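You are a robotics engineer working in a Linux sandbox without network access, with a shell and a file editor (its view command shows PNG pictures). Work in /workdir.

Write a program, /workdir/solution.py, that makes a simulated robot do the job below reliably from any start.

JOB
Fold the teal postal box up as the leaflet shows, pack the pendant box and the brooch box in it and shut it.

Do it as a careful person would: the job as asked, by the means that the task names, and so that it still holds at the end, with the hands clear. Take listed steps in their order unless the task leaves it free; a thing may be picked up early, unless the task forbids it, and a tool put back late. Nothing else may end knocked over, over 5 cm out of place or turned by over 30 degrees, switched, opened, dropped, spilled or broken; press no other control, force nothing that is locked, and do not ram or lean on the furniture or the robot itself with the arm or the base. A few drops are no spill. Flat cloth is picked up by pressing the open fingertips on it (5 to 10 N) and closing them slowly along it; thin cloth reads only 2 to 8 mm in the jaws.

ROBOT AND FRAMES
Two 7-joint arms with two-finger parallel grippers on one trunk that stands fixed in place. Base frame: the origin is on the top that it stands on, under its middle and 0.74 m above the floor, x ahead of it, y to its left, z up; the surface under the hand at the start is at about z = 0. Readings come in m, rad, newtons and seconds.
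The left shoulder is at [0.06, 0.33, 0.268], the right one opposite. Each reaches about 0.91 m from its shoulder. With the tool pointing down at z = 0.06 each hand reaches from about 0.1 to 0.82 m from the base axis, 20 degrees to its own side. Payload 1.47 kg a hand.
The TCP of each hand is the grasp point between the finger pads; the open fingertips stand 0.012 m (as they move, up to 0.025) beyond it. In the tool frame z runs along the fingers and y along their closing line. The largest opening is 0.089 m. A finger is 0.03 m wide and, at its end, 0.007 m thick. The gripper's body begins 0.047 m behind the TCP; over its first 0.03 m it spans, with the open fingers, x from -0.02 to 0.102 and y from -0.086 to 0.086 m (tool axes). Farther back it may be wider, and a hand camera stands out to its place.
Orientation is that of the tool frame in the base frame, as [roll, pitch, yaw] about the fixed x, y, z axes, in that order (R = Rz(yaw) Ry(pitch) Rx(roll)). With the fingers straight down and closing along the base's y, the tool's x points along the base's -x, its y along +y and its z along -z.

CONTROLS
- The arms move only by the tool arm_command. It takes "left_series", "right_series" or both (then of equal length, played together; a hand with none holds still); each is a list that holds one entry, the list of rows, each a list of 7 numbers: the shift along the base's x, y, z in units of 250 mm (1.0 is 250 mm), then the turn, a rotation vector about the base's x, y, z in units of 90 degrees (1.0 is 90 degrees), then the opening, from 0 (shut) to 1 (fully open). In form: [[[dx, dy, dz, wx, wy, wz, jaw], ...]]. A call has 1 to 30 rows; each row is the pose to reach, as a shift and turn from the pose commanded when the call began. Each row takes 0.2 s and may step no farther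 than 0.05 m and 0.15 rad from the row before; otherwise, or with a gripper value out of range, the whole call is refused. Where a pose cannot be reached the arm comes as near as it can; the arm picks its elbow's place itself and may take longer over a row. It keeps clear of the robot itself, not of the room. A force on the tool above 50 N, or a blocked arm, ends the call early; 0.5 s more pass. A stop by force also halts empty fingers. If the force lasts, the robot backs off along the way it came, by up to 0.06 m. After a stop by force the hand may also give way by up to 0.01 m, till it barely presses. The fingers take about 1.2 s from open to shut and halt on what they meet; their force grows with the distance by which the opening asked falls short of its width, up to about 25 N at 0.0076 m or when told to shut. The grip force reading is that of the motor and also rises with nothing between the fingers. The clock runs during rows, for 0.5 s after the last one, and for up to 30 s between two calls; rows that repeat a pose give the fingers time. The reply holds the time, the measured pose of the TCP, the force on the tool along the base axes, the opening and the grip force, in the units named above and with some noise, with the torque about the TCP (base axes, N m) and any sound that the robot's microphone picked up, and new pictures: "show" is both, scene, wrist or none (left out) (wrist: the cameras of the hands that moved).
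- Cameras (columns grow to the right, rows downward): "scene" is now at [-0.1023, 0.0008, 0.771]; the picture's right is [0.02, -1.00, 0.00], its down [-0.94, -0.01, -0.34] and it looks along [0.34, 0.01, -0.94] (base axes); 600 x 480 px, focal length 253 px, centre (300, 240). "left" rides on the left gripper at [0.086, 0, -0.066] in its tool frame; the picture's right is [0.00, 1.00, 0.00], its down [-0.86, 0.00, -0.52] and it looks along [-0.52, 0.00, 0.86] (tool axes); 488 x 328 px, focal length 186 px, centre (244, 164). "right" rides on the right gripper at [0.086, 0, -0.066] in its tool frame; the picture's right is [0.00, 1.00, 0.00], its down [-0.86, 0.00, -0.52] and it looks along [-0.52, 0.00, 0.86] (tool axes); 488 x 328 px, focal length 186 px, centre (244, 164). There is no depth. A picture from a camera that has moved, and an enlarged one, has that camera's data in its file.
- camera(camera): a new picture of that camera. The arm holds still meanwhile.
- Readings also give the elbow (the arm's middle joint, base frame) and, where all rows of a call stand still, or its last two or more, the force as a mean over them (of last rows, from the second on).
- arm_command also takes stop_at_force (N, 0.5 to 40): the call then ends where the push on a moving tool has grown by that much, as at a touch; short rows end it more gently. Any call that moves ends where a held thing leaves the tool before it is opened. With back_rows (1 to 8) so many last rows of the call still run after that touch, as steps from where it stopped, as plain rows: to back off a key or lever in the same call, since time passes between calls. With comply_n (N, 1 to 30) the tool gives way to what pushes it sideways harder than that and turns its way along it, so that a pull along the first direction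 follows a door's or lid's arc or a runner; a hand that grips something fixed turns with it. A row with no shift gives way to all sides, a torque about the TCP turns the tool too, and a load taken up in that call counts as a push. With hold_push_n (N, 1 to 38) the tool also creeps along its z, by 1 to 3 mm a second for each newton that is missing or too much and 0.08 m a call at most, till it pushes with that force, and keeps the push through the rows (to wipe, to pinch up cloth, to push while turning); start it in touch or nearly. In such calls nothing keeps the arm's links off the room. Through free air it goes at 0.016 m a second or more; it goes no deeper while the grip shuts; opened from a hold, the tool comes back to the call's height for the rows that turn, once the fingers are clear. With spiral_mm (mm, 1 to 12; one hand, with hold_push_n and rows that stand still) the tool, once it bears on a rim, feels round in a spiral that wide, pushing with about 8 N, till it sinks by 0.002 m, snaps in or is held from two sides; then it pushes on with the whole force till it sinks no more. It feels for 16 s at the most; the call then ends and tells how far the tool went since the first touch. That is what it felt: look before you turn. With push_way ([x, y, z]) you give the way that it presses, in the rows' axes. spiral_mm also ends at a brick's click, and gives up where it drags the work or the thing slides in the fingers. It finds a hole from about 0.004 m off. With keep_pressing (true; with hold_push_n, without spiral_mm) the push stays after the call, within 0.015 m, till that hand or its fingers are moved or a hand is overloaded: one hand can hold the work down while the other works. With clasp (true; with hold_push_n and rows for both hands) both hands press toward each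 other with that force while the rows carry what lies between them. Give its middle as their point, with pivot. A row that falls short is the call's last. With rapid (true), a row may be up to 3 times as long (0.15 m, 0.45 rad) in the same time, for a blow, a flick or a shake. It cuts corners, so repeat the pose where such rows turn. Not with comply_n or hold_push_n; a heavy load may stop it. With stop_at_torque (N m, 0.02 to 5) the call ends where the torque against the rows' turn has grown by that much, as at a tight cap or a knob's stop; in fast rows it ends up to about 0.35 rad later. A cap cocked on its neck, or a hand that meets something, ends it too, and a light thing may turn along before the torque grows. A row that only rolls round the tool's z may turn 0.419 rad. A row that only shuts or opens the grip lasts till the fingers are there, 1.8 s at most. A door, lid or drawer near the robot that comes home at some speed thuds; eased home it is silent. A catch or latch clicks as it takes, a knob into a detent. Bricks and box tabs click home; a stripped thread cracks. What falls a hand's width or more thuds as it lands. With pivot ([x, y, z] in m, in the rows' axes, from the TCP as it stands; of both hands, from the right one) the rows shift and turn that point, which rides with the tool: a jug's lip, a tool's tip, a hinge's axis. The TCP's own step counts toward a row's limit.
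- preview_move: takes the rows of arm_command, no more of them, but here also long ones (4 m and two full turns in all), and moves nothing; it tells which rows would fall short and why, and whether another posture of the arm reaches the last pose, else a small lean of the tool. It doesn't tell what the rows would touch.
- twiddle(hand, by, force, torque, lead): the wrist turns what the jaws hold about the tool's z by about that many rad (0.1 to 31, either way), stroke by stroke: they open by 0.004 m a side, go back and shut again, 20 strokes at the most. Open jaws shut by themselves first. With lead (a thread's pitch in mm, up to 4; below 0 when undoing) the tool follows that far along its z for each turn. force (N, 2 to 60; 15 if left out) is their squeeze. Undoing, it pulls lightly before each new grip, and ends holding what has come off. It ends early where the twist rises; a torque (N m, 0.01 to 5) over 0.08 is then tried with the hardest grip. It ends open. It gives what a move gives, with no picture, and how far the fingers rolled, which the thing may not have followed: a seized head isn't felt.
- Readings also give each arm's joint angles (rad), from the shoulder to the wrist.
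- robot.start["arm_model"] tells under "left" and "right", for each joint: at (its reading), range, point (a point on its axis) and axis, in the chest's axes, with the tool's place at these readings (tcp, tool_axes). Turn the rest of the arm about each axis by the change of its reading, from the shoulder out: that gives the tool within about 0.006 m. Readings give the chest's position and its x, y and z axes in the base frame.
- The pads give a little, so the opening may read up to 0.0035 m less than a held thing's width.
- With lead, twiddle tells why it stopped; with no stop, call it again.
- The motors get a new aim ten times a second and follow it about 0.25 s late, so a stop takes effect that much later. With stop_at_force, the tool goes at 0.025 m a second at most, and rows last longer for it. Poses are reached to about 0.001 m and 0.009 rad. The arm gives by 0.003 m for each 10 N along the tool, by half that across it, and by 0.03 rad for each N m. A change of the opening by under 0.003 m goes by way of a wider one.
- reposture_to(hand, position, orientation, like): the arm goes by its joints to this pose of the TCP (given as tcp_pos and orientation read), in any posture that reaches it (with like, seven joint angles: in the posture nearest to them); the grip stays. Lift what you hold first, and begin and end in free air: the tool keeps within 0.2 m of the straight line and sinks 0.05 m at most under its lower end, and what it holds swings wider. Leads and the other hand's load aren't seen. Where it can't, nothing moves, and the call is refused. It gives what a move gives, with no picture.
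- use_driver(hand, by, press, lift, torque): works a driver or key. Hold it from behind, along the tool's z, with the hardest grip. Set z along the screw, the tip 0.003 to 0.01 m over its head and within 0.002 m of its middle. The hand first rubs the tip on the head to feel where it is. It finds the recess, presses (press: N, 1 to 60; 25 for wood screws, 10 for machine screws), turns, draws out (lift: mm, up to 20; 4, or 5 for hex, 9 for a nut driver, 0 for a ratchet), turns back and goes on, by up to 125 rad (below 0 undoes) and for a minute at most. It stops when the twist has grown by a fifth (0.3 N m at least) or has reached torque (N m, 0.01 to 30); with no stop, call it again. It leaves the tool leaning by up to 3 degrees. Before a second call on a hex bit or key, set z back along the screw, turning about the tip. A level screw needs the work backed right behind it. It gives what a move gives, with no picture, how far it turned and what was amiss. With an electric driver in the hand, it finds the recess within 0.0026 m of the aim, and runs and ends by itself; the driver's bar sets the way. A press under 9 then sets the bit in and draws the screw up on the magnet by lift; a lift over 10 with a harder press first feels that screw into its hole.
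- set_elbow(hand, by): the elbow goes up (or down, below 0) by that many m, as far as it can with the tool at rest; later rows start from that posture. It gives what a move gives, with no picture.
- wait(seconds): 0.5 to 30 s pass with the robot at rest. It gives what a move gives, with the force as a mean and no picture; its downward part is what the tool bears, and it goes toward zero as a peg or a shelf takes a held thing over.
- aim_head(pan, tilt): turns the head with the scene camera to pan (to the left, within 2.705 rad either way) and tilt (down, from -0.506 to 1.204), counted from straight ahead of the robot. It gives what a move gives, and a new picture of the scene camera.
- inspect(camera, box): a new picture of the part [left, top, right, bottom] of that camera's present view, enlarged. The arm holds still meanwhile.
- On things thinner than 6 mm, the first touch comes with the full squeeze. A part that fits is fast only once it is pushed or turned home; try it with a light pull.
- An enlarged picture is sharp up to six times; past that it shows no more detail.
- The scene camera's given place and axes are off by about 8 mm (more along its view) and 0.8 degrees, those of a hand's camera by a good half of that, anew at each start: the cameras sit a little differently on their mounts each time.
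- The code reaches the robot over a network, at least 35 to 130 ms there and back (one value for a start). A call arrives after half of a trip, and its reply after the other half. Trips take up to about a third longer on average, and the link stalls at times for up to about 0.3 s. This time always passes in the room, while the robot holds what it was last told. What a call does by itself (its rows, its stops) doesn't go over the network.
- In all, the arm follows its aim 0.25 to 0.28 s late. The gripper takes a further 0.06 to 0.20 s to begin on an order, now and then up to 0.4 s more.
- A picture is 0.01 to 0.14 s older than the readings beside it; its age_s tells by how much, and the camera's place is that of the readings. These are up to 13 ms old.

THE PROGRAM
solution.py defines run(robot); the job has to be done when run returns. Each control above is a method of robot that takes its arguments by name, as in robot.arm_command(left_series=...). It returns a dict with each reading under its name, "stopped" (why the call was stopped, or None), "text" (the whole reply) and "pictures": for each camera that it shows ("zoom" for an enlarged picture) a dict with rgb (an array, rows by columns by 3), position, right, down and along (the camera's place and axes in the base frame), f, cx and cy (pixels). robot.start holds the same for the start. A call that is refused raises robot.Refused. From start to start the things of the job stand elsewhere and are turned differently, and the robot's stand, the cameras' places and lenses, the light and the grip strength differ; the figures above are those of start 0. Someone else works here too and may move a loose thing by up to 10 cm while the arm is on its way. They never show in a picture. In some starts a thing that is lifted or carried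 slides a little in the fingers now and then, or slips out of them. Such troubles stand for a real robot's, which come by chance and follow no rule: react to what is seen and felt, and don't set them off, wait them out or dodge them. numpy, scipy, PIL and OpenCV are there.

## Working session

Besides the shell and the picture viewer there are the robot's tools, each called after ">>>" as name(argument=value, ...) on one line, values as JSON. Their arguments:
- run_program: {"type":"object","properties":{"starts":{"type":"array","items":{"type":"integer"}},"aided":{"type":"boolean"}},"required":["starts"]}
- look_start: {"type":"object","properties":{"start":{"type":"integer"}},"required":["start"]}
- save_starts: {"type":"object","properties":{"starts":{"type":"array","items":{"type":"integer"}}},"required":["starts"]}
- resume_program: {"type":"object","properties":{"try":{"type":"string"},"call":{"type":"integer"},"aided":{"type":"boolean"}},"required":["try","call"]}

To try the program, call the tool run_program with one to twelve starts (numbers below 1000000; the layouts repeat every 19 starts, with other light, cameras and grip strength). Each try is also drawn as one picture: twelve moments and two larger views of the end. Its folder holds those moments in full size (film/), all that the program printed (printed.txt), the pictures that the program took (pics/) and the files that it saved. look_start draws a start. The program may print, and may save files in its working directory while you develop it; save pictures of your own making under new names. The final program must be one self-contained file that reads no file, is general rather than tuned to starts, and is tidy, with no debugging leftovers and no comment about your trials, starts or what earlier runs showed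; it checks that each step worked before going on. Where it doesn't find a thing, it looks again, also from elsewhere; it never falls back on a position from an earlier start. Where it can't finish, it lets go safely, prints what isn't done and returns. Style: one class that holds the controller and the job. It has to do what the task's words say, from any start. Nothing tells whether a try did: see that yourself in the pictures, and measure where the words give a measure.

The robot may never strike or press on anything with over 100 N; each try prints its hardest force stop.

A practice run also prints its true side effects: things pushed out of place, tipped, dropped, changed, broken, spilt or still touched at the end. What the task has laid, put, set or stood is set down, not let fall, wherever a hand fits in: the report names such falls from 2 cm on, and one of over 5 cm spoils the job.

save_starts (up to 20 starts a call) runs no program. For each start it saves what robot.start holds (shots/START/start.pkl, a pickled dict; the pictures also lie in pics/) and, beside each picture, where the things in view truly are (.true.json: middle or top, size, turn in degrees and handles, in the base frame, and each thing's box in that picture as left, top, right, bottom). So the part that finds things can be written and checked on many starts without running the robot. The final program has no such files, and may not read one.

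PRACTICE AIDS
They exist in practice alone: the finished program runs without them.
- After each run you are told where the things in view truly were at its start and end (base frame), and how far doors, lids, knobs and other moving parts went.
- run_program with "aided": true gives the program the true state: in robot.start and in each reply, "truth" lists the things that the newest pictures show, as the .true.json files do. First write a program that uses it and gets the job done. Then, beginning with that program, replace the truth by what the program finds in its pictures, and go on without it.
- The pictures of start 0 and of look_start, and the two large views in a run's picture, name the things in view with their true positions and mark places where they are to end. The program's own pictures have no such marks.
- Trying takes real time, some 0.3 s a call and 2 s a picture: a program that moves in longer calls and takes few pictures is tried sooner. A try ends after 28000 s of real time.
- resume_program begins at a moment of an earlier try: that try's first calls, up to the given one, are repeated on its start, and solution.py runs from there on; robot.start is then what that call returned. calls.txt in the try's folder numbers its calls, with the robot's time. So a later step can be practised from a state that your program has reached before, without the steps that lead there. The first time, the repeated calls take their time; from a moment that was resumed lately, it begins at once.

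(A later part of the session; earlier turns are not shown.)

```bash
cd /workdir && cat src/h_tasks.py
```

```text
    # Holding and touching

    def hover(self, shape=None):
        """A height at which the fingers clear the box."""
        return max(100, *(self.surface(BOX, folds={**(shape or {}), 'reared': reared})[:, 2].max()
                          + 30 for reared in (0, 1)))

    @staticmethod
    def holds_at(spots, aways):
        """Kinds of hold, leaning away or upright, each at all of some spots, the best first."""
        kinds = [(away + behind, away, lean, 44) for away in aways
                 for behind, lean in ((0, 24), (0, 12), (180, 18))]
        kinds += [(camera, 0, 0, 24) for camera in (0, 90, 180, 270)]
        return [[touching((*spot, CARD), UP, tool(*kind), opening) for spot in spots]
                for *kind, opening in kinds]

    def with_holds(self, works, shapes, holds):
        """Options that pair each path with holds that keep clear of it and of the box."""
        points = np.concatenate([self.surface(BOX, folds=shapes[i]) for i in (1, -1)])
        standing = as_balls(points[points[:, 2] > 14])
        height = max(self.hover(shapes[i]) for i in (0, -1))
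        holds = [[[raised(hold, height), hold] for hold in kind
                  if gap(self.hand_balls(hold), standing) > -3
                  and (self.hand_balls(hold)[4:] @ [0, 0, 1, -1]).min() > 8] for kind in holds]
        options = []
        for path, act in works:
            busy = np.array([self.hand_balls(point) for point in spaced(path, 40, 15)])
            for kind in holds:
                options += [Option(hold, path, act) for hold in kind
                            if gap(self.hand_balls(hold[1]), busy).min() > 3
                            and gap(self.hand_balls(hold[0]), busy[[0, -1]]).min() > SHYNESS + 3][:1]
        return options

    def hold(self, hand, path, against=None, force=28, steady=False):
        """Press the box down with one hand, braced against a push that is to come.

        A steady hold is kept by the robot's force control, so that it outlasts a stop.
        """
        self.go(hand, path[:1])
        self.go(hand, [lifted(path[-1], 8)], 14)
        depth = 1
        for _ in range(8):
            self.go(hand, [lifted(path[-1], -depth)], 4, rest=2)
            lack = force - self.force(hand)[2]
            if -6 < lack < 3:
                break
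            # The arm's stiffness varies tenfold with its posture, so the steps begin small.
            stiffness = max((force - lack) / max(depth, 1), 1)
            depth += np.clip(lack / stiffness, -2, np.clip(0.6 * depth, 1.2, 5))
        pinned = self.measured(hand).tip
        if lack > 0.3 * force or abs(pinned[2] - path[-1].tip[2]) > 7:
            raise Setback(f'the {hand} hand does not hold the box down')
        if against is not None:
            brace = np.clip((self.force(hand) + 6 * against) * [1, 1, 0] / 1.3, -10, 10)
            self.go(hand, [path[-1]._replace(tip=path[-1].tip + brace - 1.2 * depth * UP)], 2, rest=2)
            self.note(BOX, self.pose + (self.measured(hand).tip - pinned) * [1, 1, 0])
        if steady:
            self.move(hand, [self.aim[hand]], rest=3, hold_push_n=force, keep_pressing=True,
                      push_way=[0, 0, -1])

    def bite(self, hand, edge, out, camera, force):
        """Press the sides of the fingers against an edge on the table, so as to lift it.

        Gives how far out the edge really is, and how far in and up the hand must aim from there.
        """
        def at(outside, height):
            return [touching(edge + outside * out + height * UP, out, tool(camera), 25)]

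        self.go(hand, at(8, 60) + at(8, 8))
        self.go(hand, at(8, -0.5), 4, rest=2)
        idle, start = self.force(hand) @ out, self.tip(hand)
        if self.measured(hand).tip[2] > 1.8:
            raise Setback('the fingers came down on the card')
        for outside in (-3, -6, -9):
            self.go(hand, at(outside, -0.5), 3, rest=2)
            if self.force(hand) @ out - idle > 3:
                break
        else:
            raise Setback('no edge was felt')
        shift, depth, height = 8 + (self.tip(hand) - start) @ out, force / 2.2, -1.5
        for _ in range(5):
            self.go(hand, at(shift - depth, height), 2, rest=3)
            lack, support = force + idle - self.force(hand) @ out, self.force(hand)[2]
            above = (self.tip(hand) - start)[2]
            if abs(lack) < 2 and above < 0.6 and support < 5:
                break
            depth += np.clip(lack / 2, -3, 3)
            height += -above - 0.5 if above > 0.4 else np.clip((support - 2) / 4, 0, 3)
        return shift, depth, height + 0.5

    def pinch(self, hand, width):
        self.set_jaws(hand, 0, rest=3)
        found = self.measured(hand).opening
        if not width - 5 < found < width + 3:
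            raise Setback(f'the fingers closed to {found:.0f} mm, not to {width:.0f} mm')

    # Folding a panel up from the table

    @staticmethod
    def arc(hinge, outward, length, camera, angle, depth=0, lift=0):
        """Where the fingers push a panel: on its edge till it stands, then on its face."""
        out = np.r_[ray(outward), 0]
        axes = tool(camera, outward, np.interp(angle, (60, 130), (0, 10)))
        if angle <= 90:
            short = length < 60
            far = (length * cos(angle) + 1.5 * sin(angle)
                   - depth * np.interp(angle, (20, 60) if short else (30, 70), (1, 0)))
            under = np.interp(angle, (0, 15, 40, 90), (0, 0.7, 5, 7) if short else (0, 0.7, 2, 5))
            lift *= np.interp(angle, (10, 25) if short and lift > 0 else (40, 70), (1, 0))
            return touching(hinge + far * out + (length * sin(angle) - under + lift) * UP, out, axes, 25)
        normal = out * sin(angle) - UP * cos(angle)
        far = length - np.interp(angle, (90, 110), (7, 12))
        return touching(hinge + (out * cos(angle) + UP * sin(angle)) * far + 1.5 * (normal + UP),
                        normal, axes, 25)

    def crease_task(self, crease, options, shapes, least):
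        """The task to make a crease keep an angle; the more tries it took, the less will do."""
        name = f'fold the {crease}'
        return Task(name, options, shapes,
                    shapes[0][crease] >= least - np.clip(3 * self.tries[name] - 3, 0, 9))

    def fold_task(self, crease, outward, length, end, least, holds, shape, force=14, dwell=1,
                  offsets=(0,)):
        """Fold a crease so far that it keeps at least some angle when it has sprung back."""
        reared = float(PANELS[crease].hinge[1] > 60)
        shapes = [shape] + [{**shape, 'reared': reared, crease: angle}
                            for angle in (*range(0, min(end, 110), 12), 0.6 * (end - 15) + dwell / 4)]
        options, out = [], np.r_[ray(outward), 0]
        for offset in offsets:
            aside = offset * ray(outward + 90)
            hinge = np.r_[PANELS[crease].hinge + aside, 0]
            works = []
            for camera in (outward, outward + 180):
                arc = partial(self.arc, hinge, outward, length, camera)
                path = [arc(0, -8), arc(45), arc(min(end, 90)), arc(end), arc(0.5 * end - 20, -12)]
                works.append(([raised(path[0], self.hover(shape)), *path,
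                               raised(path[-1], self.hover(shapes[-1]))],
                              partial(self.fold, crease, hinge, outward, length, camera, end,
                                      force, dwell)))
            along = np.r_[aside[0], max(aside[1], SLOTS), 0]
            options += self.with_holds(works, shapes, [
                [hold._replace(tip=hold.tip + along) for hold in kind] for kind in holds])
        return self.crease_task(crease, options, shapes, least)

    def fold(self, crease, hinge, outward, length, camera, end, force, dwell, hand, hold):
        out, start = np.r_[ray(outward), 0], self.folds[crease]
        self.hold(OTHER[hand], hold, out)
        shift = depth = lift = 0
        low = length * sin(start) < 18
        if low:
            shift, depth, lift = self.bite(hand, hinge + length * cos(start) * out, out, camera,
                                           force if start < 8 else force / 2)
        arc = partial(self.arc, hinge + shift * out, outward, length, camera)
        if not low:
            entry = lifted(arc(start, -12), -8)
            self.go(hand, [raised(entry, self.hover()), entry, lifted(arc(start), -8)], 20)
        angles = [angle for angle in (*range(5, 50, 5), *range(50, end, 10), end)
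                  if angle > min(start + 3, end - 1)]
        self.go(hand, [arc(angle, depth, lift) for angle in angles if angle <= 90],
                5 if length < 60 else 10, rest=1)
        if end > 90:
            self.go(hand, [arc(angle) for angle in angles if angle > 90], 10, rest=1)
        self.call('wait', seconds=dwell)
        loose = 0.5 * end - 20
        back = [arc(angle, 0, -5) for angle in np.arange(end - 12, loose, -12)] + [arc(loose, -12)]
        self.go(hand, [point._replace(opening=30) for point in back], 15)

    def side_task(self, name, shape):
        s = SIDE[name]
        holds = self.holds_at([(-u * s, 0) for u in (20, 35, 50, 62)], [90 + 90 * s])
        return self.fold_task(f'{name} side', 90 - 90 * s, 44.5, 142, 80, holds, shape, dwell=30,
                              offsets=(0, 30, -30))

    def wing_task(self, name, shape):
        s = SIDE[name]
        holds = self.holds_at([(-u * s, 181) for u in (20, 35, 50, 60)], [90 + 90 * s])
        return self.fold_task(f'{name} wing', 90 - 90 * s, 36.5, 172, 84, holds, shape)

    def flap_task(self, shape):
        """The flap is left springy, for its rubbing on the inner wall keeps the lid shut."""
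        holds = self.holds_at([(0, v) for v in (165, 150, 135, 124)], [270])
        return self.fold_task('flap', 90, 37, 100, 38, holds, shape)

    def back_wall_task(self, shape):
        """The back crease is the stiffest, so the body is reared up against the pinned wall."""
        holds = [[touching((0, 95, CARD), UP, tool(90, 90, 38), 20)]]
        return self.fold_task('back wall', 270, 129.5, 84, 25, holds, shape, force=9, dwell=8)

    # The ears

    def ear_path(self, s, t, camera, angle, outside=0):
        """Where the shut fingers push an ear, low down, so as not to bend the side out."""
        axes = tool(camera)
        along = np.array([-s * sin(angle), t * cos(angle), 0])
        normal = np.array([s * cos(angle), t * sin(angle), 0])
        x, y = np.abs(normal @ axes[:, :2])
        thick = max(15 * x + 10.5 * y, 8 * x + 16.5 * y)
        return way([89 * s, 61 * t, 12] + 38 * along + (1.5 + outside + thick) * normal, axes, 8)

    def ear_task(self, name, which, least, shape):
        s, t, crease = SIDE[name], 1 if which == 'back' else -1, f'{name} {which} ear'
        end = 168 if which == 'back' else 160
        shapes = [shape] + [{**shape, crease: angle} for angle in (*range(0, 110, 12), 0.52 * end)]
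        start, works = max(shape[crease] - 25, 0), []
        for camera in 90 - 90 * s + np.array([0, 90, -90, 180]):
            at = partial(self.ear_path, s, t, camera)
            entry = at(start, 22 if start < 20 else 3)
            path = [raised(entry, 100), entry, at(90), at(end), at(55), raised(at(55), 100)]
            works.append((path, partial(self.ear, at, entry, start, end)))
        far = max(-30 * t, SLOTS)
        spots = [(-35 * s, 0), (-55 * s, 0), (-55 * s, far), (0, far), (-50 * s, 150)]
        options = self.with_holds(works, shapes, self.holds_at(spots, [90 + 90 * s, 180 + 90 * t]))
        return self.crease_task(crease, options, shapes, least)

    def ear(self, at, entry, start, end, hand, hold):
        self.hold(OTHER[hand], hold, force=18)
        self.go(hand, [raised(entry, 100), entry], 30)
        self.go(hand, [at(angle) for angle in (*np.arange(start, end, 15), end)], 12, rest=3)
        self.go(hand, [at(angle) for angle in (*range(end - 20, 60, -20), 55)], 25)

    # The front wall

    @staticmethod
    def front_edge(wall, top):
        """The lower corner of the inner wall's free edge, with its two creases bent."""
        far, high = (45.2 * ray(wall) + 6.5 * ray(wall + top / 2) + 43 * ray(wall + top)
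                     + 1.5 * ray(wall + top - 90))
        return np.array([0, -64 - far, 1.5 + high])

    def curl_task(self, shape):
        """Lift the front off the table and curl it, far enough for the fingers to take it."""
        shapes = [shape] + [{**shape, 'front wall': wall, 'wall top': top}
                            for wall in (0, 13, 26, 55, 40) for top in (0, 20, 65, 43)]
        out, works = np.array([0, -1, 0]), []
        for camera in (270, 90):
            over = [touching((0, v, z), out, tool(camera, 270, 20), 25) for v, z in
                    ((-85, 66), (-50, 68), (-36, 62), (-50, 72), (-90, 72), (-150, 70))]
            start = touching((0, -166, 0), out, tool(camera), 25)
            arc = partial(self.arc, np.array([0, -64, 0]), 270, 48, camera)
            works.append(([raised(start, 100), start, *over[::2], arc(68), raised(arc(10, -35), 100)],
                          partial(self.curl, camera, over, arc)))
        options = self.with_holds(works, shapes, self.holds_at([(0, 38), (0, 48)], [90]))
        done = shape['front wall'] > 22 and shape['front wall'] + shape['wall top'] > 55
        return Task('curl the front wall', options, shapes, done)

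    def curl(self, camera, over, arc, hand, hold):
        out = np.array([0, -1, 0])
        self.hold(OTHER[hand], hold, out)
        if self.folds['wall top'] < 30:
            edge = self.front_edge(self.folds['front wall'], self.folds['wall top'])
            if edge[2] < 18:
                path = []
                shift, depth, lift = self.bite(hand, edge * [1, 1, 0], out, camera,
                                               11 if edge[2] < 6 else 6)
            else:
                shift, depth, lift = 0, 0, -8
                path = [touching(edge + far * out + lift * UP, out, tool(camera), 25)
                        for far in (12, -5)]
                self.go(hand, [raised(path[0], 100), path[0]])
            for angle in (3, 6, 9, 12, 16, 20, 25, 30):
                point = self.front_edge(angle, 2 * angle)
                if point[1] > edge[1] + 6 or edge[2] < 6:
                    point += ((shift - depth * np.interp(angle, (10, 25), (1, 0.6))) * out
                              + (lift - max(angle - 10, 0) / 2) * UP)
                    path.append(touching(point, out, tool(camera, 270, max(angle - 12, 0) * 0.8), 25))
            self.go(hand, path, 3)
            self.go(hand, over[:3], 6)
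            self.go(hand, over[3:], 15)
        # The wall's top creases more readily than its foot, so the foot is folded once more.
        self.go(hand, [raised(arc(0, -54), 70), arc(0, -54, 4)], 20)
        self.go(hand, [arc(0, -15, 4)], 5, stop_at_force=12)
        self.go(hand, [arc(angle, 3) for angle in range(5, 70, 7)], 5, rest=3)
        self.go(hand, [point._replace(opening=30) for point in (arc(45), arc(20, -35))], 15)

    def lock_task(self, shape):
        """Stand the front wall up, roll the inner wall over the ears and seat its tabs."""
        curl = self.curl_task(shape)
        if not curl.done:
            return curl
        shapes = [shape] + [{**shape, 'front wall': wall, 'wall top': top, 'inner wall': inner}
                            for wall in (30, 50, 70) for top, inner in ((45, 0), (45, 25), (50, 50))]
        shapes.append({**shape, **LOCKED})
        works = []
        for camera in (0, 180):
            path = [way((0, -64 - far, z), tool(camera, 270, lean), opening,
                        (0, cos(camera) * opening / 2)) for far, z, lean, opening in (
                (122, 100, 40, 42), (120, 14, 40, 42), (100, 14, 40, 42), (85, 23, 40, 42),
                (60, 36, 40, 42), (12, 36, 40, 42), (3.5, 36, 40, 42), (3.5, 30, 38, 42),
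                (3.5, 24, 35, 42), (2.5, 26, 26, 42), (2, 26, 18, 38), (2, 25, 9, 34),
                (2, 24, 0, 30), (2, 18, 0, 30), (2, 12, 0, 26), (2, 6, 0, 26))]
            works.append(([*path[:2], path[6], path[-1], raised(path[-1], 100)],
                          partial(self.lock, path)))
        options = self.with_holds(works, shapes, self.holds_at([(0, 38), (0, 48)], [90]))
        return Task('lock the front wall', options, shapes, self.is_locked(shape))

    def lock(self, path, hand, hold):
        def upright(v, z, opening):
            return way((0, v, z), path[-1].axes, opening)

        self.hold(OTHER[hand], hold, steady=True)
        self.find(BOX, self.views(), anywhere=False)
        self.go(hand, path[:2], 30)
        self.go(hand, path[2:-3], 10, 5, rest=1)
        if self.tip(hand)[2] > path[-4].tip[2] + 8:
            raise Setback('the inner wall does not roll over the ears')
        self.go(hand, path[-3:], 5, stop_at_force=25)
        self.rise(OTHER[hand], 60)
        self.go(hand, [upright(-57, 6, 18), upright(-60, 7, 0)], 2, rest=3)
        self.pinch(hand, 9.5)
        self.go(hand, [upright(-60.5, 7, 30)], rest=1)
        self.go(hand, [upright(-60.5, 56, 30), upright(-53, 56, 4)], rest=2)
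        self.go(hand, [upright(-53, 43, 4)], 3, rest=2)

    # Setting the body down, and shutting the lid

    def lower_task(self, shape):
        """Rock the reared body back onto its floor, by one of its sides."""
        top, options = shape['back wall'], []
        for ahead, s, camera in itertools.product((0.5, 0, 1), (1, -1), (90, 270)):
            path = [way(turn((-angle, 0, 0)) @ (87 * s, -74, 22) + (0, 64, 1.5),
                        tool(camera, 90, angle - ahead * top), 36) for angle in np.linspace(top, 0, 6)]
            entry, leave = (point._replace(tip=point.tip - 50 * point.axes[:, 2])
                            for point in (path[0], path[-1]))
            path = [raised(entry, self.hover(shape)), entry, *path, leave, lifted(leave, 60)]
            options.append(Option(None, path, partial(self.lower, path)))
        shapes = [{**shape, 'reared': reared} for reared in (shape['reared'], 0.5, 0)]
        return Task('set the body down', options, shapes, not shape['reared'])

    def lower(self, path, hand, _):
        self.go(hand, path[:3], 20)
        self.pinch(hand, CARD)
        self.go(hand, [point._replace(opening=0) for point in path[3:-2]], 6, 3, holding=True)
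        self.set_jaws(hand, 36)
        self.go(hand, path[-2:], 20)

    @staticmethod
    def lid_path(u, camera, wall, lid):
        """The stretches of the way that shuts the lid, with the open fingers astride it.

        The rear finger pushes the lid over; the front one bends the flap and guides it in.
        """
        def on_lid(wall, slope, far):
            return (64, 1.5) + 45.3 * ray(wall) + far * ray(slope) + 1.5 * ray(slope - 90)

        def finger(point, lean, opening=88, which=1):
            return way((u, *point), tool(camera, 90, lean), opening,
                       (0, -which * cos(camera) * opening / 2))

        def pushing(slope, wall=None):
            slopes = (60, 70, 80, 90, 100, 110, 120, 130, 140, 148)
            usual, far, lean = (np.interp(slope, slopes, values) for values in (
                (60, 68, 76, 82, 86, 88, 90, 90, 90, 90), (101, 98, 92, 84, 76, 70, 68, 68, 68, 68),
                (28, 28, 28, 28, 27, 26, 24, 21, 17, 14)))
            wall = min(usual, slope) if wall is None else wall
            if slope <= 62:
                return finger(on_lid(wall, slope, 119.2) - 18 * ray(62), 28)
            return finger(on_lid(wall, slope, far), lean)

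        def bending(wall, slope, flap):
            rear = on_lid(wall, slope, 68)
            front = (on_lid(wall, slope, 117.7) - 1.5 * ray(slope - 90) + 29 * ray(slope + flap)
                     + 1.5 * ray(slope + flap - 90))
            run, climb = rear - front
            return finger(rear, -np.degrees(np.arctan2(climb, run)), np.hypot(run, climb))

        start = pushing(wall + lid, wall)
        start = start._replace(tip=start.tip + 10 * np.r_[0, ray(-28)])
        entry = start._replace(tip=start.tip - 65 * start.axes[:, 2])
        over = [pushing(slope) for slope in (*range(20, 150, 10), 148) if slope > wall + lid + 3]
        bend = [bending(*angles) for angles in
                ((89, 148, 47), (89, 148, 60), (89, 148, 72), (88, 149, 85), (87, 152, 97))]
        guide = [finger((v, z), lean, 56, -1) for v, z, lean in (
            (-47, 63, -11), (-47, 54, -15), (-48, 52, -10), (-50, 52, -5), (-56, 52, -2),
            (-64, 56, 8), (-90, 58, 12))]
        return [lifted(entry, 30), entry, start], over, bend, guide

    def shut_task(self, shape):
        options = []
        for s in (1, -1):
            hold = way((-25 * s, -70, 44), tool(270, 270, 32), 50)
            for camera in (90 - 90 * s,):
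                stretches = self.lid_path(48 * s, camera, shape['back wall'], shape['lid'])
                path = [*stretches[0], *stretches[1][::3], *stretches[3][1::5],
                        stretches[3][-1]._replace(tip=np.array([110 * s, -50, 110]))]
                options.append(Option([raised(hold, 130), hold], path,
                                      partial(self.shut, stretches, path[-1])))
        shapes = [shape] + [{**shape, 'back wall': wall, 'lid': lid}
                            for wall in (35, 50, 65, 80) for lid in (0, 20, 40, 60)]
        shapes += [{**shape, 'back wall': 88, 'lid': lid, 'flap': flap}
                   for lid, flap in ((60, 50), (75, 75), (85, 60), (92, 88))]
        return Task('shut the lid', options, shapes, shape['back wall'] + shape['lid'] > 174)

    def shut(self, stretches, away, hand, hold):
        entry, over, bend, guide = stretches
        self.hold(OTHER[hand], hold, force=22, steady=True)
        self.go(hand, entry, 20, rest=2)
        self.go(hand, over, 8)
        self.go(hand, bend, 3, 2, rest=2)
        self.go(hand, guide, 2.5, 2, rest=2)
        self.call('wait', seconds=15)
        self.go(hand, [lifted(guide[-1], 15)], 4)
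        self.go(hand, [away])
```

```bash
cd /workdir && cat src/i_job.py src/z_dev.py
```

```text
    # Looking

    def views(self, cameras=('scene', *HANDS)):
        return [self.see(camera) for camera in cameras]

    def head_view(self, pan):
        return self.see('scene', self.call('aim_head', pan=pan, tilt=1.2)['pictures']['scene'])

    def look(self, thing=BOX, shapes=(), **cameras):
        """Bring a thing's pose up to date, if need be by searching from elsewhere.

        Gives how far it is from where it was thought to be; no end far if the arms had to move.
        """
        thought = self.poses[thing]
        if self.find(thing, self.views(**cameras), shapes):
            return np.inf if thought is None else pose_distance(thought, self.poses[thing])
        for skip in range(0, 10, 2):
            self.rest(skip)
            views = [self.head_view(pan) for pan in ((0.6, -0.6, 0.0) if skip else (0.0,))]
            if self.find(thing, views + self.views(HANDS), shapes):
                return np.inf
        raise Setback(f'the {thing} is not to be seen')

    def survey(self):
        """Find the table, the walls, the leaflet and the things; gives the views taken."""
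        pictures = [self.robot.start['pictures']['scene'],
                    self.call('aim_head', pan=0.0, tilt=1.2)['pictures']['scene']]
        for _ in range(2):
            views = [self.see('scene', picture) for picture in pictures]
            self.find_table(views)
        self.find(BOX, views)
        self.find_leaflet(views)
        if self.leaflet is None:
            views += [self.head_view(pan) for pan in (2.2, 1.0, -2.2, -1.0, 0.0)]
            self.find_leaflet(views)
        for item in ITEMS:
            self.find(item, views)
        self.rest()
        if self.pose is None:
            self.look()
        return views

    def calibrate(self, overview):
        """Learn how the cameras sit on their mounts, from views of the blank from all sides."""
        for _ in range(3):
            views = [self.see('scene')]
            for hand, (side, height) in itertools.product(HANDS, ((0, 80), (120, 240), (240, 140))):
                paths = [[way((u, v, height), tool(side + aside), OPEN)]
                         for u, v in ((0, 50), (0, 130), (0, -30), (80, 50), (-80, 50))
                         for aside in (0, 35, -35)]
                task = Task('view', [Option(None, path, None) for path in paths], [self.folds], False)
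                plan = self.rate(task, self.pose[None], 30, [hand])[1][0]
                if plan and self.approach(plan.postures, plan.balls):
                    views.append(self.see(hand))
            self.rest()
            views = [self.masked(view, BOX) for view in (*views, self.see('scene'))]
            fit = self.refine(BOX, views, self.pose, cameras=list(self.mounts),
                              reaches=(24, 12, 8, 5, 3, 2))
            self.dev('calibrated', fit)
            if fit.quality > 0.7:
                self.note(BOX, fit.pose)
                self.find_table([*overview, views[-1]])
                self.find_leaflet([*overview, views[-1]])
                return
            self.mounts = {camera: np.zeros(6) for camera in self.mounts}
            self.look()
        raise Setback('the cameras do not agree on where the blank is')

    # Moving the small boxes

    @staticmethod
    def item_grips(item, lean, lengthwise, off_middle):
        """Ways to take a small box, with the width that each one grips."""
        width = ITEMS[item][lengthwise]
        return [(way((*(off_middle - lean / 5) * ray(camera + behind), 4 + 15 * sin(lean)),
                     tool(camera, camera + behind, lean), min(width + 24, OPEN)), width)
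                for camera in np.array([90, 270]) - 90 * lengthwise
                for behind in ((0, 180) if lean else (0,))]

    @staticmethod
    def errand(grip, poses, heights, base):
        """The way from above a small box, through its poses, to above where it is set down."""
        return [lifted(placed(grip, pose), height) for pose, height in zip(
            (poses[0], poses[0], *poses, poses[-1], poses[-1]), (95, 0, *heights, base, 95))]

    def errands(self, item, kinds, spots, bearings, costs, base):
        """Plans, the best first, to take a small box to one of some spots."""
        start, ignore = self.poses[item], [item, *self.contents()]
        things = np.concatenate([self.surface(thing, pose)[::2] for thing, pose in self.poses.items()
                                 if thing != item and pose is not None])
        shares = np.linspace(0, 1, 20)[:, None, None]
        for kind, style in itertools.product(kinds, STYLES):
            found = []
            for hand, (grip, width) in itertools.product(HANDS, self.item_grips(item, *kind)):
                pick = [placed(point, start[None]) for point in (lifted(grip, 95), grip)]
                if self.track(hand, pick, style, ignore)[2].min() < 5:
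                    continue
                changes = wrap(bearings - np.degrees(np.arctan2(*pick[0].axes[0, 1::-1, 0])))
                changes = [change for change in (*changes, *changes - 360 * np.sign(changes))
                           if abs(change) < (100 if len(bearings) > 2 else 290)]
                cases = np.array(list(itertools.product(range(len(spots)), changes,
                                                        (0, 90, -90, 180, -180))))
                which = cases[:, 0].astype(int)
                shift = np.c_[spots[which] - start[:2], cases[:, 1]]
                aside = shift[:, [1, 0, 2]] * [1, -1, 0] * cases[:, 2:]
                poses = start + shares * shift + np.sin(np.pi * shares) * aside / (
                    np.linalg.norm(shift[:, :2], axis=1, keepdims=True) + 1)
                heights = np.zeros(poses.shape[:2])
                for level in (160, 100, 50, 46, 20, 5):
                    higher = cKDTree(np.r_[things[things[:, 2] > level, :2], [(1e4, 0)]])
                    heights[higher.query(poses[..., :2])[0] > 85] = level + 5
                first, balls, room = self.track(hand, self.errand(grip, poses, heights, base),
                                                style, ignore)
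                swept = np.array([self.box_room(self.rim(item), some, [item]) for some in poses])
                room = np.minimum(room.min(1), swept.min(0) + np.maximum(8 - swept[0], 0))
                score = (costs[which] + np.linalg.norm(np.diff(poses, axis=0), axis=2).sum(0)
                         + 3 * heights.mean(0) - 25 * np.minimum(room, 20) + 1e6 * (room < 5))
                i = score.argmin()
                if room[i] >= 5:
                    found.append(Errand(score[i], hand, first[i], balls[i], grip, width,
                                        poses[:, i], heights[:, i]))
            yield from sorted(found, key=lambda errand: errand.score)[:2]

    def transfer(self, item, kinds, spots, bearings, costs, base=0):
        """Take a small box to one of some spots, low over the table; whether a hand can."""
        for _ in range(5):
            for errand in self.errands(item, kinds, spots, bearings, costs, base):
                if self.approach({errand.hand: errand.posture}, errand.balls):
                    break
            else:
                return False
            hand, poses = errand.hand, errand.poses
            self.set_jaws(hand, errand.grip.opening)
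            if self.look(item, cameras=[hand]) < 15:
                break
        else:
            raise Setback(f'the {item} does not stay in its place')
        poses = poses + np.linspace(pose_change(poses[0], self.poses[item]), 0, len(poses))
        path = self.errand(errand.grip, poses, errand.heights, base)
        shut = [point._replace(opening=0) for point in path]
        try:
            self.move(hand, [path[0], lifted(path[1], 25)])
            self.move(hand, path[1:2], 5, rest=1, stop_at_force=15)
            self.pinch(hand, errand.width)
            self.move(hand, shut[2:-2], 25, 6, holding=True)
            self.note(item, poses[-1])
            self.pinch(hand, errand.width)
            self.move(hand, [lifted(shut[-2], 8)], 15, holding=True)
            self.move(hand, shut[-2:-1], 3, rest=2, holding=True)
            self.set_jaws(hand, errand.width + 6)
        finally:
            self.rise(hand, 100)
            self.set_jaws(hand, OPEN)
            self.look(item, cameras=[hand])
        return True

    def free_spots(self, item):
        """Spots with room for a small box, and which of them each hand reaches with ease."""
        poses = np.array(list(itertools.product(range(100, 760, 50), range(-700, 750, 50), [0.0])))
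        ring = np.array([(*65 * ray(angle), 5) for angle in range(0, 360, 45)])
        box = cKDTree(self.surface(BOX, self.pose)[:, :2])
        poses = poses[(self.box_room(ring, poses, [item]) > 10) & (box.query(poses[:, :2])[0] > 90)]
        reached = [sum(self.track(hand, [placed(way((0, 0, 4), tool(camera), 76), poses)],
                                  STYLES[0], [item])[2][:, 0] > 20
                       for camera in (0, 90, 180, 270)) > 1 for hand in HANDS]
        return poses[:, :2], np.array(reached)

    def deliver(self, item, *goal):
        """Transfer a small box; where no one hand can, by way of a spot that both reach."""
        if self.transfer(item, *goal):
            return
        spots, reached = self.free_spots(item)
        spots = spots[reached.all(0) & (np.linalg.norm(spots - self.poses[item][:2], axis=1) > 40)]
        if not (len(spots) and self.transfer(item, GRIPS, spots, BEARINGS, np.abs(spots[:, 1]))
                and self.transfer(item, *goal)):
            raise Setback(f'no hand can take the {item} where it is to go')

    def clear_away(self, item):
        """Set a small box aside, out of the space that the folding needs."""
        def remoteness(spots):
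            return np.linalg.norm(spots[..., None, :2] - [self.pose[:2], (260, 0)], axis=-1).min(-1)

        self.look(item, cameras=['scene'])
        spots, reached = self.free_spots(item)
        enough = min(380, remoteness(spots[reached.any(0)]).max() - 60)
        if remoteness(self.poses[item]) < enough:
            costs = 5 * np.maximum(480 - remoteness(spots), 0)
            order = np.argsort(costs + np.linalg.norm(spots - self.poses[item][:2], axis=1))
            best = np.concatenate([order[(mine & (remoteness(spots) > enough + 10))[order]][:15]
                                   for mine in reached])
            self.deliver(item, GRIPS, spots[best], BEARINGS, costs[best])

    def clear_table(self):
        """Set the small boxes aside, with a few tries; the job may also do without."""
        for item in ITEMS:
            for _ in range(4 * (item not in self.contents())):
                try:
                    self.clear_away(item)
                    break
                except Setback as setback:
                    print(f'  setback: {setback}')

    def pack_task(self, item, u, shape):
        paths = [[way((u, 0, z), tool(camera), 60) for z in (self.hover(shape), 7)]
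                 for camera in (0, 180)]
        options = [Option(None, path, partial(self.pack, item, u)) for path in paths]
        return Task(f'pack the {item}', options, [shape], item in self.contents())

    def pack(self, item, u, *_):
        upright = GRIPS[:1 if item == 'pendant box' else 2]
        self.deliver(item, upright, place(np.array([(u, 0, 0)]), self.pose)[:, :2],
                     self.pose[2] + np.array([0, 180]), np.zeros(1), CARD)

    # Moving the postal box

    def shift(self, stages):
        """Slide the box to a place where the hands can do the next tasks."""
        self.bad_places.append(self.pose)
        view = self.see('scene')
        for item in set(ITEMS) - set(self.contents()):
            self.check_on(item, view)
        poses, grips, graph = self.carry_map()
        count, flat = len(poses), grips[0][1].tip[2] <= CARD
        here = pose_distance(poses, self.pose).argmin()
        target = self.best_place(stages, poses, dijkstra(graph, False, here)[:count])
        if target is None:
            self.forget_setbacks()
            self.clear_table()
            raise Setback('there is no place where the next step can be done')
        print('   shift from', self.pose.round(), 'to', poses[target].round())
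        costs, onward = dijkstra(graph, False, target, return_predecessors=True)
        idle = 0
        while pose_distance(self.pose, poses[target]) > (12 if flat else 7) and idle < 3:
            before = self.pose
            detours = np.tile(pose_distance(poses, self.pose), len(grips))
            scores = np.where(detours < 45, 3 * detours + costs[count:], np.inf)
            for node in count + np.argsort(scores)[:min(np.isfinite(scores).sum(), 60)]:
                (hand, grip), leg = grips[node // count - 1], []
                while node >= count:
                    leg.append(poses[node % count])
                    node = onward[node]
                if self.carry(hand, grip, np.array(leg[len(leg) > 1:]), flat):
                    break
            else:
                raise Setback('the box cannot be carried on from here')
            if flat and self.next_task(stages[0], 7):
                return
            idle += 0.2 + (pose_distance(before, self.pose) < 10)

    def carry(self, hand, grip, leg, flat):
        """Slide the box through poses, as far as one grip allows; whether it allows any."""
        distance = pose_distance(self.pose, leg)
        if distance[-1] < 5:
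            return False
        if flat:
            # Pressed card slips under the fingers, so it is drawn in short pulls that overshoot.
            leg = leg[:max(np.cumprod(distance < 130).sum(), 1)]
            more = pose_change(self.pose, leg[-1]) * min(0.7, 25 / (distance[len(leg) - 1] + 1))
            leg = np.r_[leg, leg[-1:] + more]
        ends = [placed(point, self.pose[None]) for point in (raised(grip, self.hover()), grip)]
        first, balls, room = self.track(hand, ends + [placed(grip, pose[None]) for pose in leg],
                                        STYLES[0], self.contents())
        exits = self.track(hand, [placed(raised(grip, self.hover()), leg)], STYLES[0],
                           self.contents())[2]
        if room[0, :3].min() < 4:
            return False
        leg = leg[:max(np.cumprod((room[0, 2:] > 4) & (exits[:, 0] > 4)).sum(), 1)]
        if not self.approach({hand: first[0]}, balls[0, :len(leg) + 2]):
            return False
        if self.look() > 12:
            return True
        try:
            self.go(hand, [raised(grip, self.hover()), lifted(grip, 8 if flat else 45)])
            if flat:
                self.go(hand, [lifted(grip, -1)], 5)
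                self.move(hand, [self.aim[hand]], rest=3, hold_push_n=12)
                self.move(hand, [placed(grip, pose) for pose in leg], 12, 4, hold_push_n=12)
            else:
                self.go(hand, [lifted(grip, 1)], 5, stop_at_force=12)
                self.pinch(hand, CARD)
                shut = lifted(grip, 1)._replace(opening=0)
                self.move(hand, [placed(shut, pose) for pose in leg], 16, 5, rest=1, holding=True)
                self.set_jaws(hand, grip.opening)
            self.note(BOX, self.pose + pose_change(self.pose, leg[-1]) * (0.6 if flat else 1))
        finally:
            self.rise(hand, self.hover())
            self.look()
        return True

    # The job

    def stages(self):
        """The leaflet's steps and the packing, in order; within a stage the order is free."""
        return [
            [partial(self.side_task, name) for name in SIDE],
            [partial(self.ear_task, name, which, 79) for name in SIDE for which in ('front', 'back')],
            [self.curl_task],
            [self.lock_task],
            [partial(self.ear_task, name, 'back', 84) for name in SIDE],
            [self.back_wall_task],
            [partial(self.wing_task, name) for name in SIDE] + [self.flap_task],
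            [self.lower_task],
            [partial(self.pack_task, 'pendant box', -30), partial(self.pack_task, 'brooch box', 44)],
            [self.shut_task]]

    def perform(self, task, plan):
        print(f'{task.name} with the {plan.hand} hand')
        if not self.approach(plan.postures, plan.balls):
            self.barred[plan.hand].append(plan.postures[plan.hand])
            raise Setback('the arms find no way past each other')
        if self.look() > 12:
            return
        self.tries[task.name] += 1
        try:
            plan.option.act(plan.hand, plan.option.hold)
        finally:
            self.rise(plan.hand, plan.option.path[-1].tip[2])
            if plan.option.hold:
                self.rise(OTHER[plan.hand], plan.option.hold[0].tip[2])
            self.look(BOX, task.shapes)

    def forget_setbacks(self):
        self.barred, self.bad_places = {hand: [] for hand in HANDS}, []

    def open_tasks(self, stage):
        return [task for task in (build(dict(self.folds)) for build in stage) if not task.done]

    def next_task(self, stage, least=5):
        """An open task that can be done where the box stands, with its plan."""
        for task in self.open_tasks(stage):
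            (room,), (plan,) = self.rate(task, self.pose[None], 20)
            if room > least:
                return task, plan
        return None

    def work_through(self, stages):
        """Do the first stage's tasks, each till it is seen to be done.

        One that keeps failing is tried in another posture, and then with the box elsewhere.
        """
        self.forget_setbacks()
        self.tries, here = Counter(), Counter()
        for _ in range(10 + 3 * len(stages[0])):
            if not self.open_tasks(stages[0]):
                return
            try:
                task, plan = self.next_task(stages[0]) or (None, None)
                if task is None or here[task.name] >= 4:
                    here.clear()
                    self.shift(stages)
                    continue
                here[task.name] += 1
                if here[task.name] > 1:
                    self.barred[plan.hand].append(plan.postures[plan.hand])
                self.perform(task, plan)
            except Setback as setback:
                print(f'  setback: {setback}')
        if tasks := self.open_tasks(stages[0]):
            raise Setback('could not ' + ' and '.join(task.name for task in tasks))

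    def run(self):
        stages = self.stages()
        try:
            self.calibrate(self.survey())
            self.clear_table()
            while stages:
                self.work_through(stages)
                stages.pop(0)
            print('The postal box is folded, packed and shut.')
        except Setback as setback:
            print(f'Not done: {setback}.')
        self.rest()


def run(robot):
    BoxFolder(robot).run()


SHORT = {'left side': 'ls', 'right side': 'rs', 'left front ear': 'lfe', 'right front ear': 'rfe', 'left back ear': 'lbe',
         'right back ear': 'rbe', 'front wall': 'fw', 'wall top': 'wt', 'inner wall': 'iw', 'back wall': 'bw', 'lid': 'lid',
         'left wing': 'lw', 'right wing': 'rw', 'flap': 'fl'}
import builtins, os
LOG = open('log.txt', 'w')
def log(*a, show=False):
    builtins.print(*a, file=LOG, flush=True)
    if show: builtins.print(*a)
SEEN = Counter()
def print(*a):
    SEEN[str(a[0])[:50]] += 1
    log(*a, show=' with the ' not in str(a[0]) and 'shift' not in str(a[0]) and SEEN[str(a[0])[:50]] < 3)
_call = BoxFolder.call
def call(self, control, **arguments):
    reply = _call(self, control, **arguments)
    self.count = getattr(self, 'count', 0) + 1
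    if not hasattr(self, 'truth'): self.truth = {}
    if control not in ('camera', 'aim_head'): self.truth = {}
    for t in reply.get('truth') or []:
        if control in ('camera', 'aim_head'):
            self.truth[t['name'].replace('teal postal box', '').strip().replace('lid ', '') or BOX] = t
    if reply.get('stopped'):
        log('   STOP', self.count, reply['stopped'][:70], self.reading['left_force'], self.reading['right_force'], show='held thing' not in reply['stopped'])
    for line in reply['text'].split('\n'):
        if 'heard' in line or 'out of reach' in line: log('   !', self.count, line[:120], show='click' not in line)
    if control == 'arm_command' and self.pose is not None:
        h = 'left' if 'left_series' in arguments else 'right'
        builtins.print(self.count, h[0], self.tip(h), f'w{self.measured(h).opening:.0f}', self.force('left'), self.force('right'), file=TRACE, flush=True)
    if control in ('arm_command', 'reposture_to') and self.leaflet is not None:
        for h in HANDS:
            b = self.balls_now(h); c = self.room(b[None, 4:], list(ITEMS))[0]
            if c < 0: log('   tight', self.count, h, round(c), np.argmin([self.room(x[None], list(ITEMS)) for x in b[4:]]) + 4, self.measured(h).tip)
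    for t in reply.get('truth') or []:
        if t['name'] == 'postal box leaflet' and self.leaflet is not None:
            now = np.r_[np.array(t['centre'][:2]) * 1000, t['yaw']]
            if np.abs(now - getattr(self, 'leaf', 0)).max() > 1.5:
                self.leaf = now; e = self.leaflet + np.r_[ray(self.leaflet[2] + 90) * 96.5, 0] - now
                log('   LEAFLET', self.count, now, 'est err', e[:2] @ spin(now[2])[:2, :2], round(wrap(e[2], 180), 1))
    if control == 'wait' and arguments['seconds'] >= 1 and 'truth' in self.robot.start and PEEK:
        T = {t['name'].replace('teal postal box', '').strip().replace('lid ', ''): t for c in ('scene', *HANDS) for t in self.robot.camera(camera=c).get('truth') or []}
        self.count += 3
        log('      peek', ' '.join(f"{SHORT[k]}={t['now']:.0f}" for k, t in T.items() if k in SHORT and abs(t['now'] - self.folds[k]) > 8))
    return reply
PEEK = True
TRACE = open('trace.txt', 'w')
def dev(self, thing, fit):
    T = getattr(self, 'truth', {}); q, pose, folds = fit
    out = f'   [{getattr(self, "count", 0)}] {thing[:7]} q{q:.2f}'
    if pose is None: return log(out)
    out += ' %.0f,%.0f,%.0f' % tuple(pose)
    if thing in ITEMS:
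        t = T.get(thing)
        if t: out += ' err %.1f %.1f %.1f' % tuple(np.r_[pose[:2] - np.array(t['centre'][:2]) * 1000, wrap(pose[2] - t['yaw'], 90)])
        return log(out)
    if BOX in T:
        yaw = T[BOX]['yaw']; flat = not T[BOX].get('tilt')
        cs = [np.array(T[k]['pivot'][:2]) * 1000 - spin(yaw)[:2, :2] @ m for k, m in
              (('back wall', (0, 64)), ('front wall', (0, -64)), ('left side', (-86.5, 0)), ('right side', (86.5, 0))) if k in T and (flat or k == 'back wall')]
        if flat: cs.append(np.array(T[BOX]['centre'][:2]) * 1000)
        else: out += f' tilt{T[BOX]["tilt"]:.0f}'
        if cs: out += ' err ' + ' '.join(f'{x:.1f}' for x in np.r_[(pose[:2] - np.mean(cs, 0)) @ spin(yaw)[:2, :2], wrap(pose[2] - yaw)])
    last = self.__dict__.setdefault('last', {})
    for k, a in folds.items():
        t = T.get(k, {}).get('now', np.nan)
        if k in SHORT and (abs(a - last.get(k, 0)) > 6 or abs(a - t) > 7):
            out += f' {SHORT[k]}={a:.0f}' + (f'({t:.0f})' if abs(a - t) > 1.5 else '' if t == t else '?'); last[k] = a
    log(out + (' reared' if folds['reared'] else ''))
import pickle, copy
_find = BoxFolder.find
STATES = open('states.pkl', 'wb')
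def find(self, thing, views, shapes=(), anywhere=True):
    keep = {k: getattr(self, k, None) for k in ('aim', 'mounts', 'greys', 'table', 'edge_heights', 'leaflet', 'poses', 'folds', 'count', 'truth')}
    keep['aim'] = {h: tuple(w) for h, w in self.aim.items()}
    keep['reading'] = {k: v for k, v in self.reading.items() if k not in ('pictures', 'truth', 'text')}
    pickle.dump((keep, thing, [v.camera for v in views], list(shapes)), STATES); STATES.flush()
    return _find(self, thing, views, shapes, anywhere)
BoxFolder.find = find
BoxFolder.call, BoxFolder.dev = call, dev
np.set_printoptions(precision=1, suppress=True, linewidth=200)
```

```bash
cd /workdir && head -70 runs/072_start0/log.txt | cut -c1-200; echo ....; grep -n "robot's body\|STOP" runs/072_start0/log.txt | cut -c1-200
```

```text
   [1] postal  q0.92 153,-30,-78 err -7.9 -1.9 0.4
   [1] pendant q0.99 246,337,22 err -0.6 10.4 -0.1
   [1] brooch  q0.94 203,-255,13 err -3.2 7.2 -2.2
   LEAFLET 2 [544.  11. -98.] est err [-10.    3.4] 1.6
   [37] calibra q0.89 156,-37,-78 err -0.4 -0.2 0.4
   [38] pendant q0.88 250,331,21 err 3.0 4.5 -0.7
   [45] pendant q0.90 247,327,22 err 0.1 0.3 -0.0
   [57] pendant q0.57 450,-450,-0 err 0.3 -0.5 -0.1
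   [58] brooch  q0.96 206,-263,12 err 0.0 -1.0 -2.8
   [63] brooch  q0.75 205,-259,15 err -0.9 2.6 -0.1
   STOP 65 out of reach, approached as far as the arm can: row 4 (row 4: the arm  [-0.5, 0.5, -0.1] [-0.4, -1.6, -0.3]
   ! 65 left hand out of reach, approached as far as the arm can: row 4 (row 4: the arm would meet the robot's body; short by 0.
   [69] brooch  q0.75 205,-259,15 err -0.9 2.6 0.0
  setback: the left hand was stopped: out of reach, approached as far as the arm can: row 4 (row 4: the arm would meet the robot's body; short by 0.005 m and 0.0 rad)
   [70] brooch  q1.00 206,-263,16 err 0.4 -1.5 1.5
   [74] brooch  q0.75 205,-259,15 err -1.0 2.5 0.1
   STOP 76 out of reach, approached as far as the arm can: row 4 (row 4: the arm  [0.4, -0.7, 0.6] [0.3, -0.3, 0.4]
   ! 76 left hand out of reach, approached as far as the arm can: row 4 (row 4: the arm would meet the robot's body; short by 0.
   [80] brooch  q0.75 205,-260,15 err -0.6 2.5 -0.2
  setback: the left hand was stopped: out of reach, approached as far as the arm can: row 4 (row 4: the arm would meet the robot's body; short by 0.004 m and 0.0 rad)
   [81] brooch  q0.98 207,-263,15 err 0.5 -1.5 0.4
   [88] brooch  q0.75 206,-264,15 err -0.2 -1.9 -0.3
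   STOP 90 out of reach, approached as far as the arm can: row 3 (row 3: the arm  [0.1, 1.5, 0.0] [-0.8, 0.4, 0.3]
   ! 90 left hand out of reach, approached as far as the arm can: row 3 (row 3: the arm would meet the robot's body; short by 0.
   [94] brooch  q0.75 206,-264,14 err -0.2 -2.3 -0.5
  setback: the left hand was stopped: out of reach, approached as far as the arm can: row 3 (row 3: the arm would meet the robot's body; short by 0.004 m and 0.0 rad)
   [95] brooch  q0.91 206,-264,14 err 0.4 -1.6 -1.3
   [100] brooch  q0.75 205,-260,15 err -0.8 2.3 -0.0
   STOP 102 out of reach, approached as far as the arm can: row 4 (row 4: the arm  [-0.8, 0.1, 0.1] [-0.4, -0.1, -1.2]
   ! 102 left hand out of reach, approached as far as the arm can: row 4 (row 4: the arm would meet the robot's body; short by 0.
   [106] brooch  q0.75 205,-259,15 err -0.9 2.6 0.2
  setback: the left hand was stopped: out of reach, approached as far as the arm can: row 4 (row 4: the arm would meet the robot's body; short by 0.005 m and 0.0 rad)
fold the right side with the right hand
   [114] postal  q0.83 156,-36,-78 err -1.0 -0.4 0.4
   STOP 121 stopped in row 3 (left hand): the force on the tool passed its limit a [0.1, -0.6, 2.1] [0.3, 1.0, -0.7]
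   tight 124 left -20 9 [177.   14.1  98.3]
   [127] postal  q0.81 157,-39,-78 err -1.1 -0.2 0.3
  setback: the left hand was stopped: stopped in row 3 (left hand): the force on the tool passed its limit at 59 N (the readings are from after the stop); the commanded pose is now the measured one
fold the right side with the right hand
   tight 128 left -8 9 [172.   10.4 114.2]
   [133] postal  q0.84 157,-39,-78 err -1.0 -0.3 0.3
   STOP 137 stopped in row 5 (left hand): the held thing left the tool; the comman [-1.0, 0.8, 2.8] [0.1, -0.4, -0.4]
      peek rs=139 rbe=-10 rfe=-10
   tight 154 left -20 9 [174.5  20.7 100.4]
   [157] postal  q0.87 155,-35,-78 err -1.6 -0.6 -0.2 rs=84
   [158] brooch  q0.94 206,-263,14 err -0.1 -0.5 -0.5
   shift from [155. -35. -78.] to [ 230.   65. -168.]
   tight 159 left -1 9 [310.1  76.6 158. ]
   [165] postal  q0.91 155,-35,-78 err -1.2 -1.2 -0.1
   [174] postal  q0.83 206,-8,-18 err -0.5 0.8 -0.3
   [180] postal  q0.79 205,-8,-19 err -1.0 0.4 -0.6
   [190] postal  q0.85 228,66,-168 err 0.6 -1.0 -0.3
fold the left side with the left hand
   [195] postal  q0.83 229,66,-168 err -0.4 -1.0 -0.4
      peek ls=137
   [222] postal  q0.80 231,66,-168 err -0.7 -0.8 -0.4 ls=82
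fold the left front ear with the left hand
   [229] postal  q0.84 229,66,-168 err 1.0 -0.8 -0.2
   [244] postal  q0.77 229,67,-168 err 0.8 -1.1 -0.2 lfe=85(83)
fold the left back ear with the left hand
   [252] postal  q0.86 229,67,-168 err 0.4 -0.9 -0.1
   [267] postal  q0.85 228,67,-168 err 0.9 -1.0 -0.2 ls=72 lbe=89
fold the right front ear with the right hand
   [274] postal  q0.80 229,66,-168 err -0.4 -0.6 -0.3
   [289] postal  q0.75 229,67,-168 err -0.6 -1.1 -0.3 rfe=84
fold the right back ear with the right hand
   [295] postal  q0.69 229,68,-169 err -0.4 -1.5 -0.5
   [309] postal  q0.73 229,67,-169 err -0.8 -1.3 -0.5 rs=77(74) rbe=90(88)
   [310] brooch  q0.96 206,-264,14 err 0.1 -1.6 -1.3
   shift from [ 229.   67. -169.] to [ 304.   92. -189.]
....
11:   STOP 65 out of reach, approached as far as the arm can: row 4 (row 4: the arm  [-0.5, 0.5, -0.1] [-0.4, -1.6, -0.3]
12:   ! 65 left hand out of reach, approached as far as the arm can: row 4 (row 4: the arm would meet the robot's body; short by 0.
14:  setback: the left hand was stopped: out of reach, approached as far as the arm can: row 4 (row 4: the arm would meet the robot's body; short by 0.005 m and 0.0 rad)
17:   STOP 76 out of reach, approached as far as the arm can: row 4 (row 4: the arm  [0.4, -0.7, 0.6] [0.3, -0.3, 0.4]
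18:   ! 76 left hand out of reach, approached as far as the arm can: row 4 (row 4: the arm would meet the robot's body; short by 0.
20:  setback: the left hand was stopped: out of reach, approached as far as the arm can: row 4 (row 4: the arm would meet the robot's body; short by 0.004 m and 0.0 rad)
23:   STOP 90 out of reach, approached as far as the arm can: row 3 (row 3: the arm  [0.1, 1.5, 0.0] [-0.8, 0.4, 0.3]
24:   ! 90 left hand out of reach, approached as far as the arm can: row 3 (row 3: the arm would meet the robot's body; short by 0.
26:  setback: the left hand was stopped: out of reach, approached as far as the arm can: row 3 (row 3: the arm would meet the robot's body; short by 0.004 m and 0.0 rad)
29:   STOP 102 out of reach, approached as far as the arm can: row 4 (row 4: the arm  [-0.8, 0.1, 0.1] [-0.4, -0.1, -1.2]
30:   ! 102 left hand out of reach, approached as far as the arm can: row 4 (row 4: the arm would meet the robot's body; short by 0.
32:  setback: the left hand was stopped: out of reach, approached as far as the arm can: row 4 (row 4: the arm would meet the robot's body; short by 0.005 m and 0.0 rad)
35:   STOP 121 stopped in row 3 (left hand): the force on the tool passed its limit a [0.1, -0.6, 2.1] [0.3, 1.0, -0.7]
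42:   STOP 137 stopped in row 5 (left hand): the held thing left the tool; the comman [-1.0, 0.8, 2.8] [0.1, -0.4, -0.4]
117:   STOP 628 out of reach, approached as far as the arm can: row 4 (row 4: the arm  [-0.2, -0.3, 0.4] [0.4, -1.0, -0.6]
118:   ! 628 left hand out of reach, approached as far as the arm can: row 4 (row 4: the arm would meet the robot's body; short by 0.
121:  setback: the left hand was stopped: out of reach, approached as far as the arm can: row 4 (row 4: the arm would meet the robot's body; short by 0.004 m and 0.0 rad)
125:   STOP 652 out of reach, approached as far as the arm can: row 3 (row 3: the arm  [0.9, 0.5, 0.0] [-0.4, 0.5, 0.4]
126:   ! 652 left hand out of reach, approached as far as the arm can: row 3 (row 3: the arm would meet the robot's body; short by 0.
129:  setback: the left hand was stopped: out of reach, approached as far as the arm can: row 3 (row 3: the arm would meet the robot's body; short by 0.004 m and 0.0 rad)
133:   STOP 682 out of reach, approached as far as the arm can: row 4 (row 4: the arm  [0.6, 0.2, 0.3] [0.3, 0.3, 0.3]
134:   ! 682 left hand out of reach, approached as far as the arm can: row 4 (row 4: the arm would meet the robot's body; short by 0.
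137:  setback: the left hand was stopped: out of reach, approached as far as the arm can: row 4 (row 4: the arm would meet the robot's body; short by 0.007 m and 0.0 rad)
141:   STOP 703 out of reach, approached as far as the arm can: row 4 (row 4: the arm  [-0.1, -0.3, 1.1] [-1.0, 0.4, 0.2]
142:   ! 703 left hand out of reach, approached as far as the arm can: row 4 (row 4: the arm would meet the robot's body; short by 0.
145:  setback: the left hand was stopped: out of reach, approached as far as the arm can: row 4 (row 4: the arm would meet the robot's body; short by 0.007 m and 0.0 rad)
157:   STOP 781 stopped in row 4 (right hand): the held thing left the tool; the comma [-3.7, 3.2, 21.3] [1.0, 3.0, 2.3]
```

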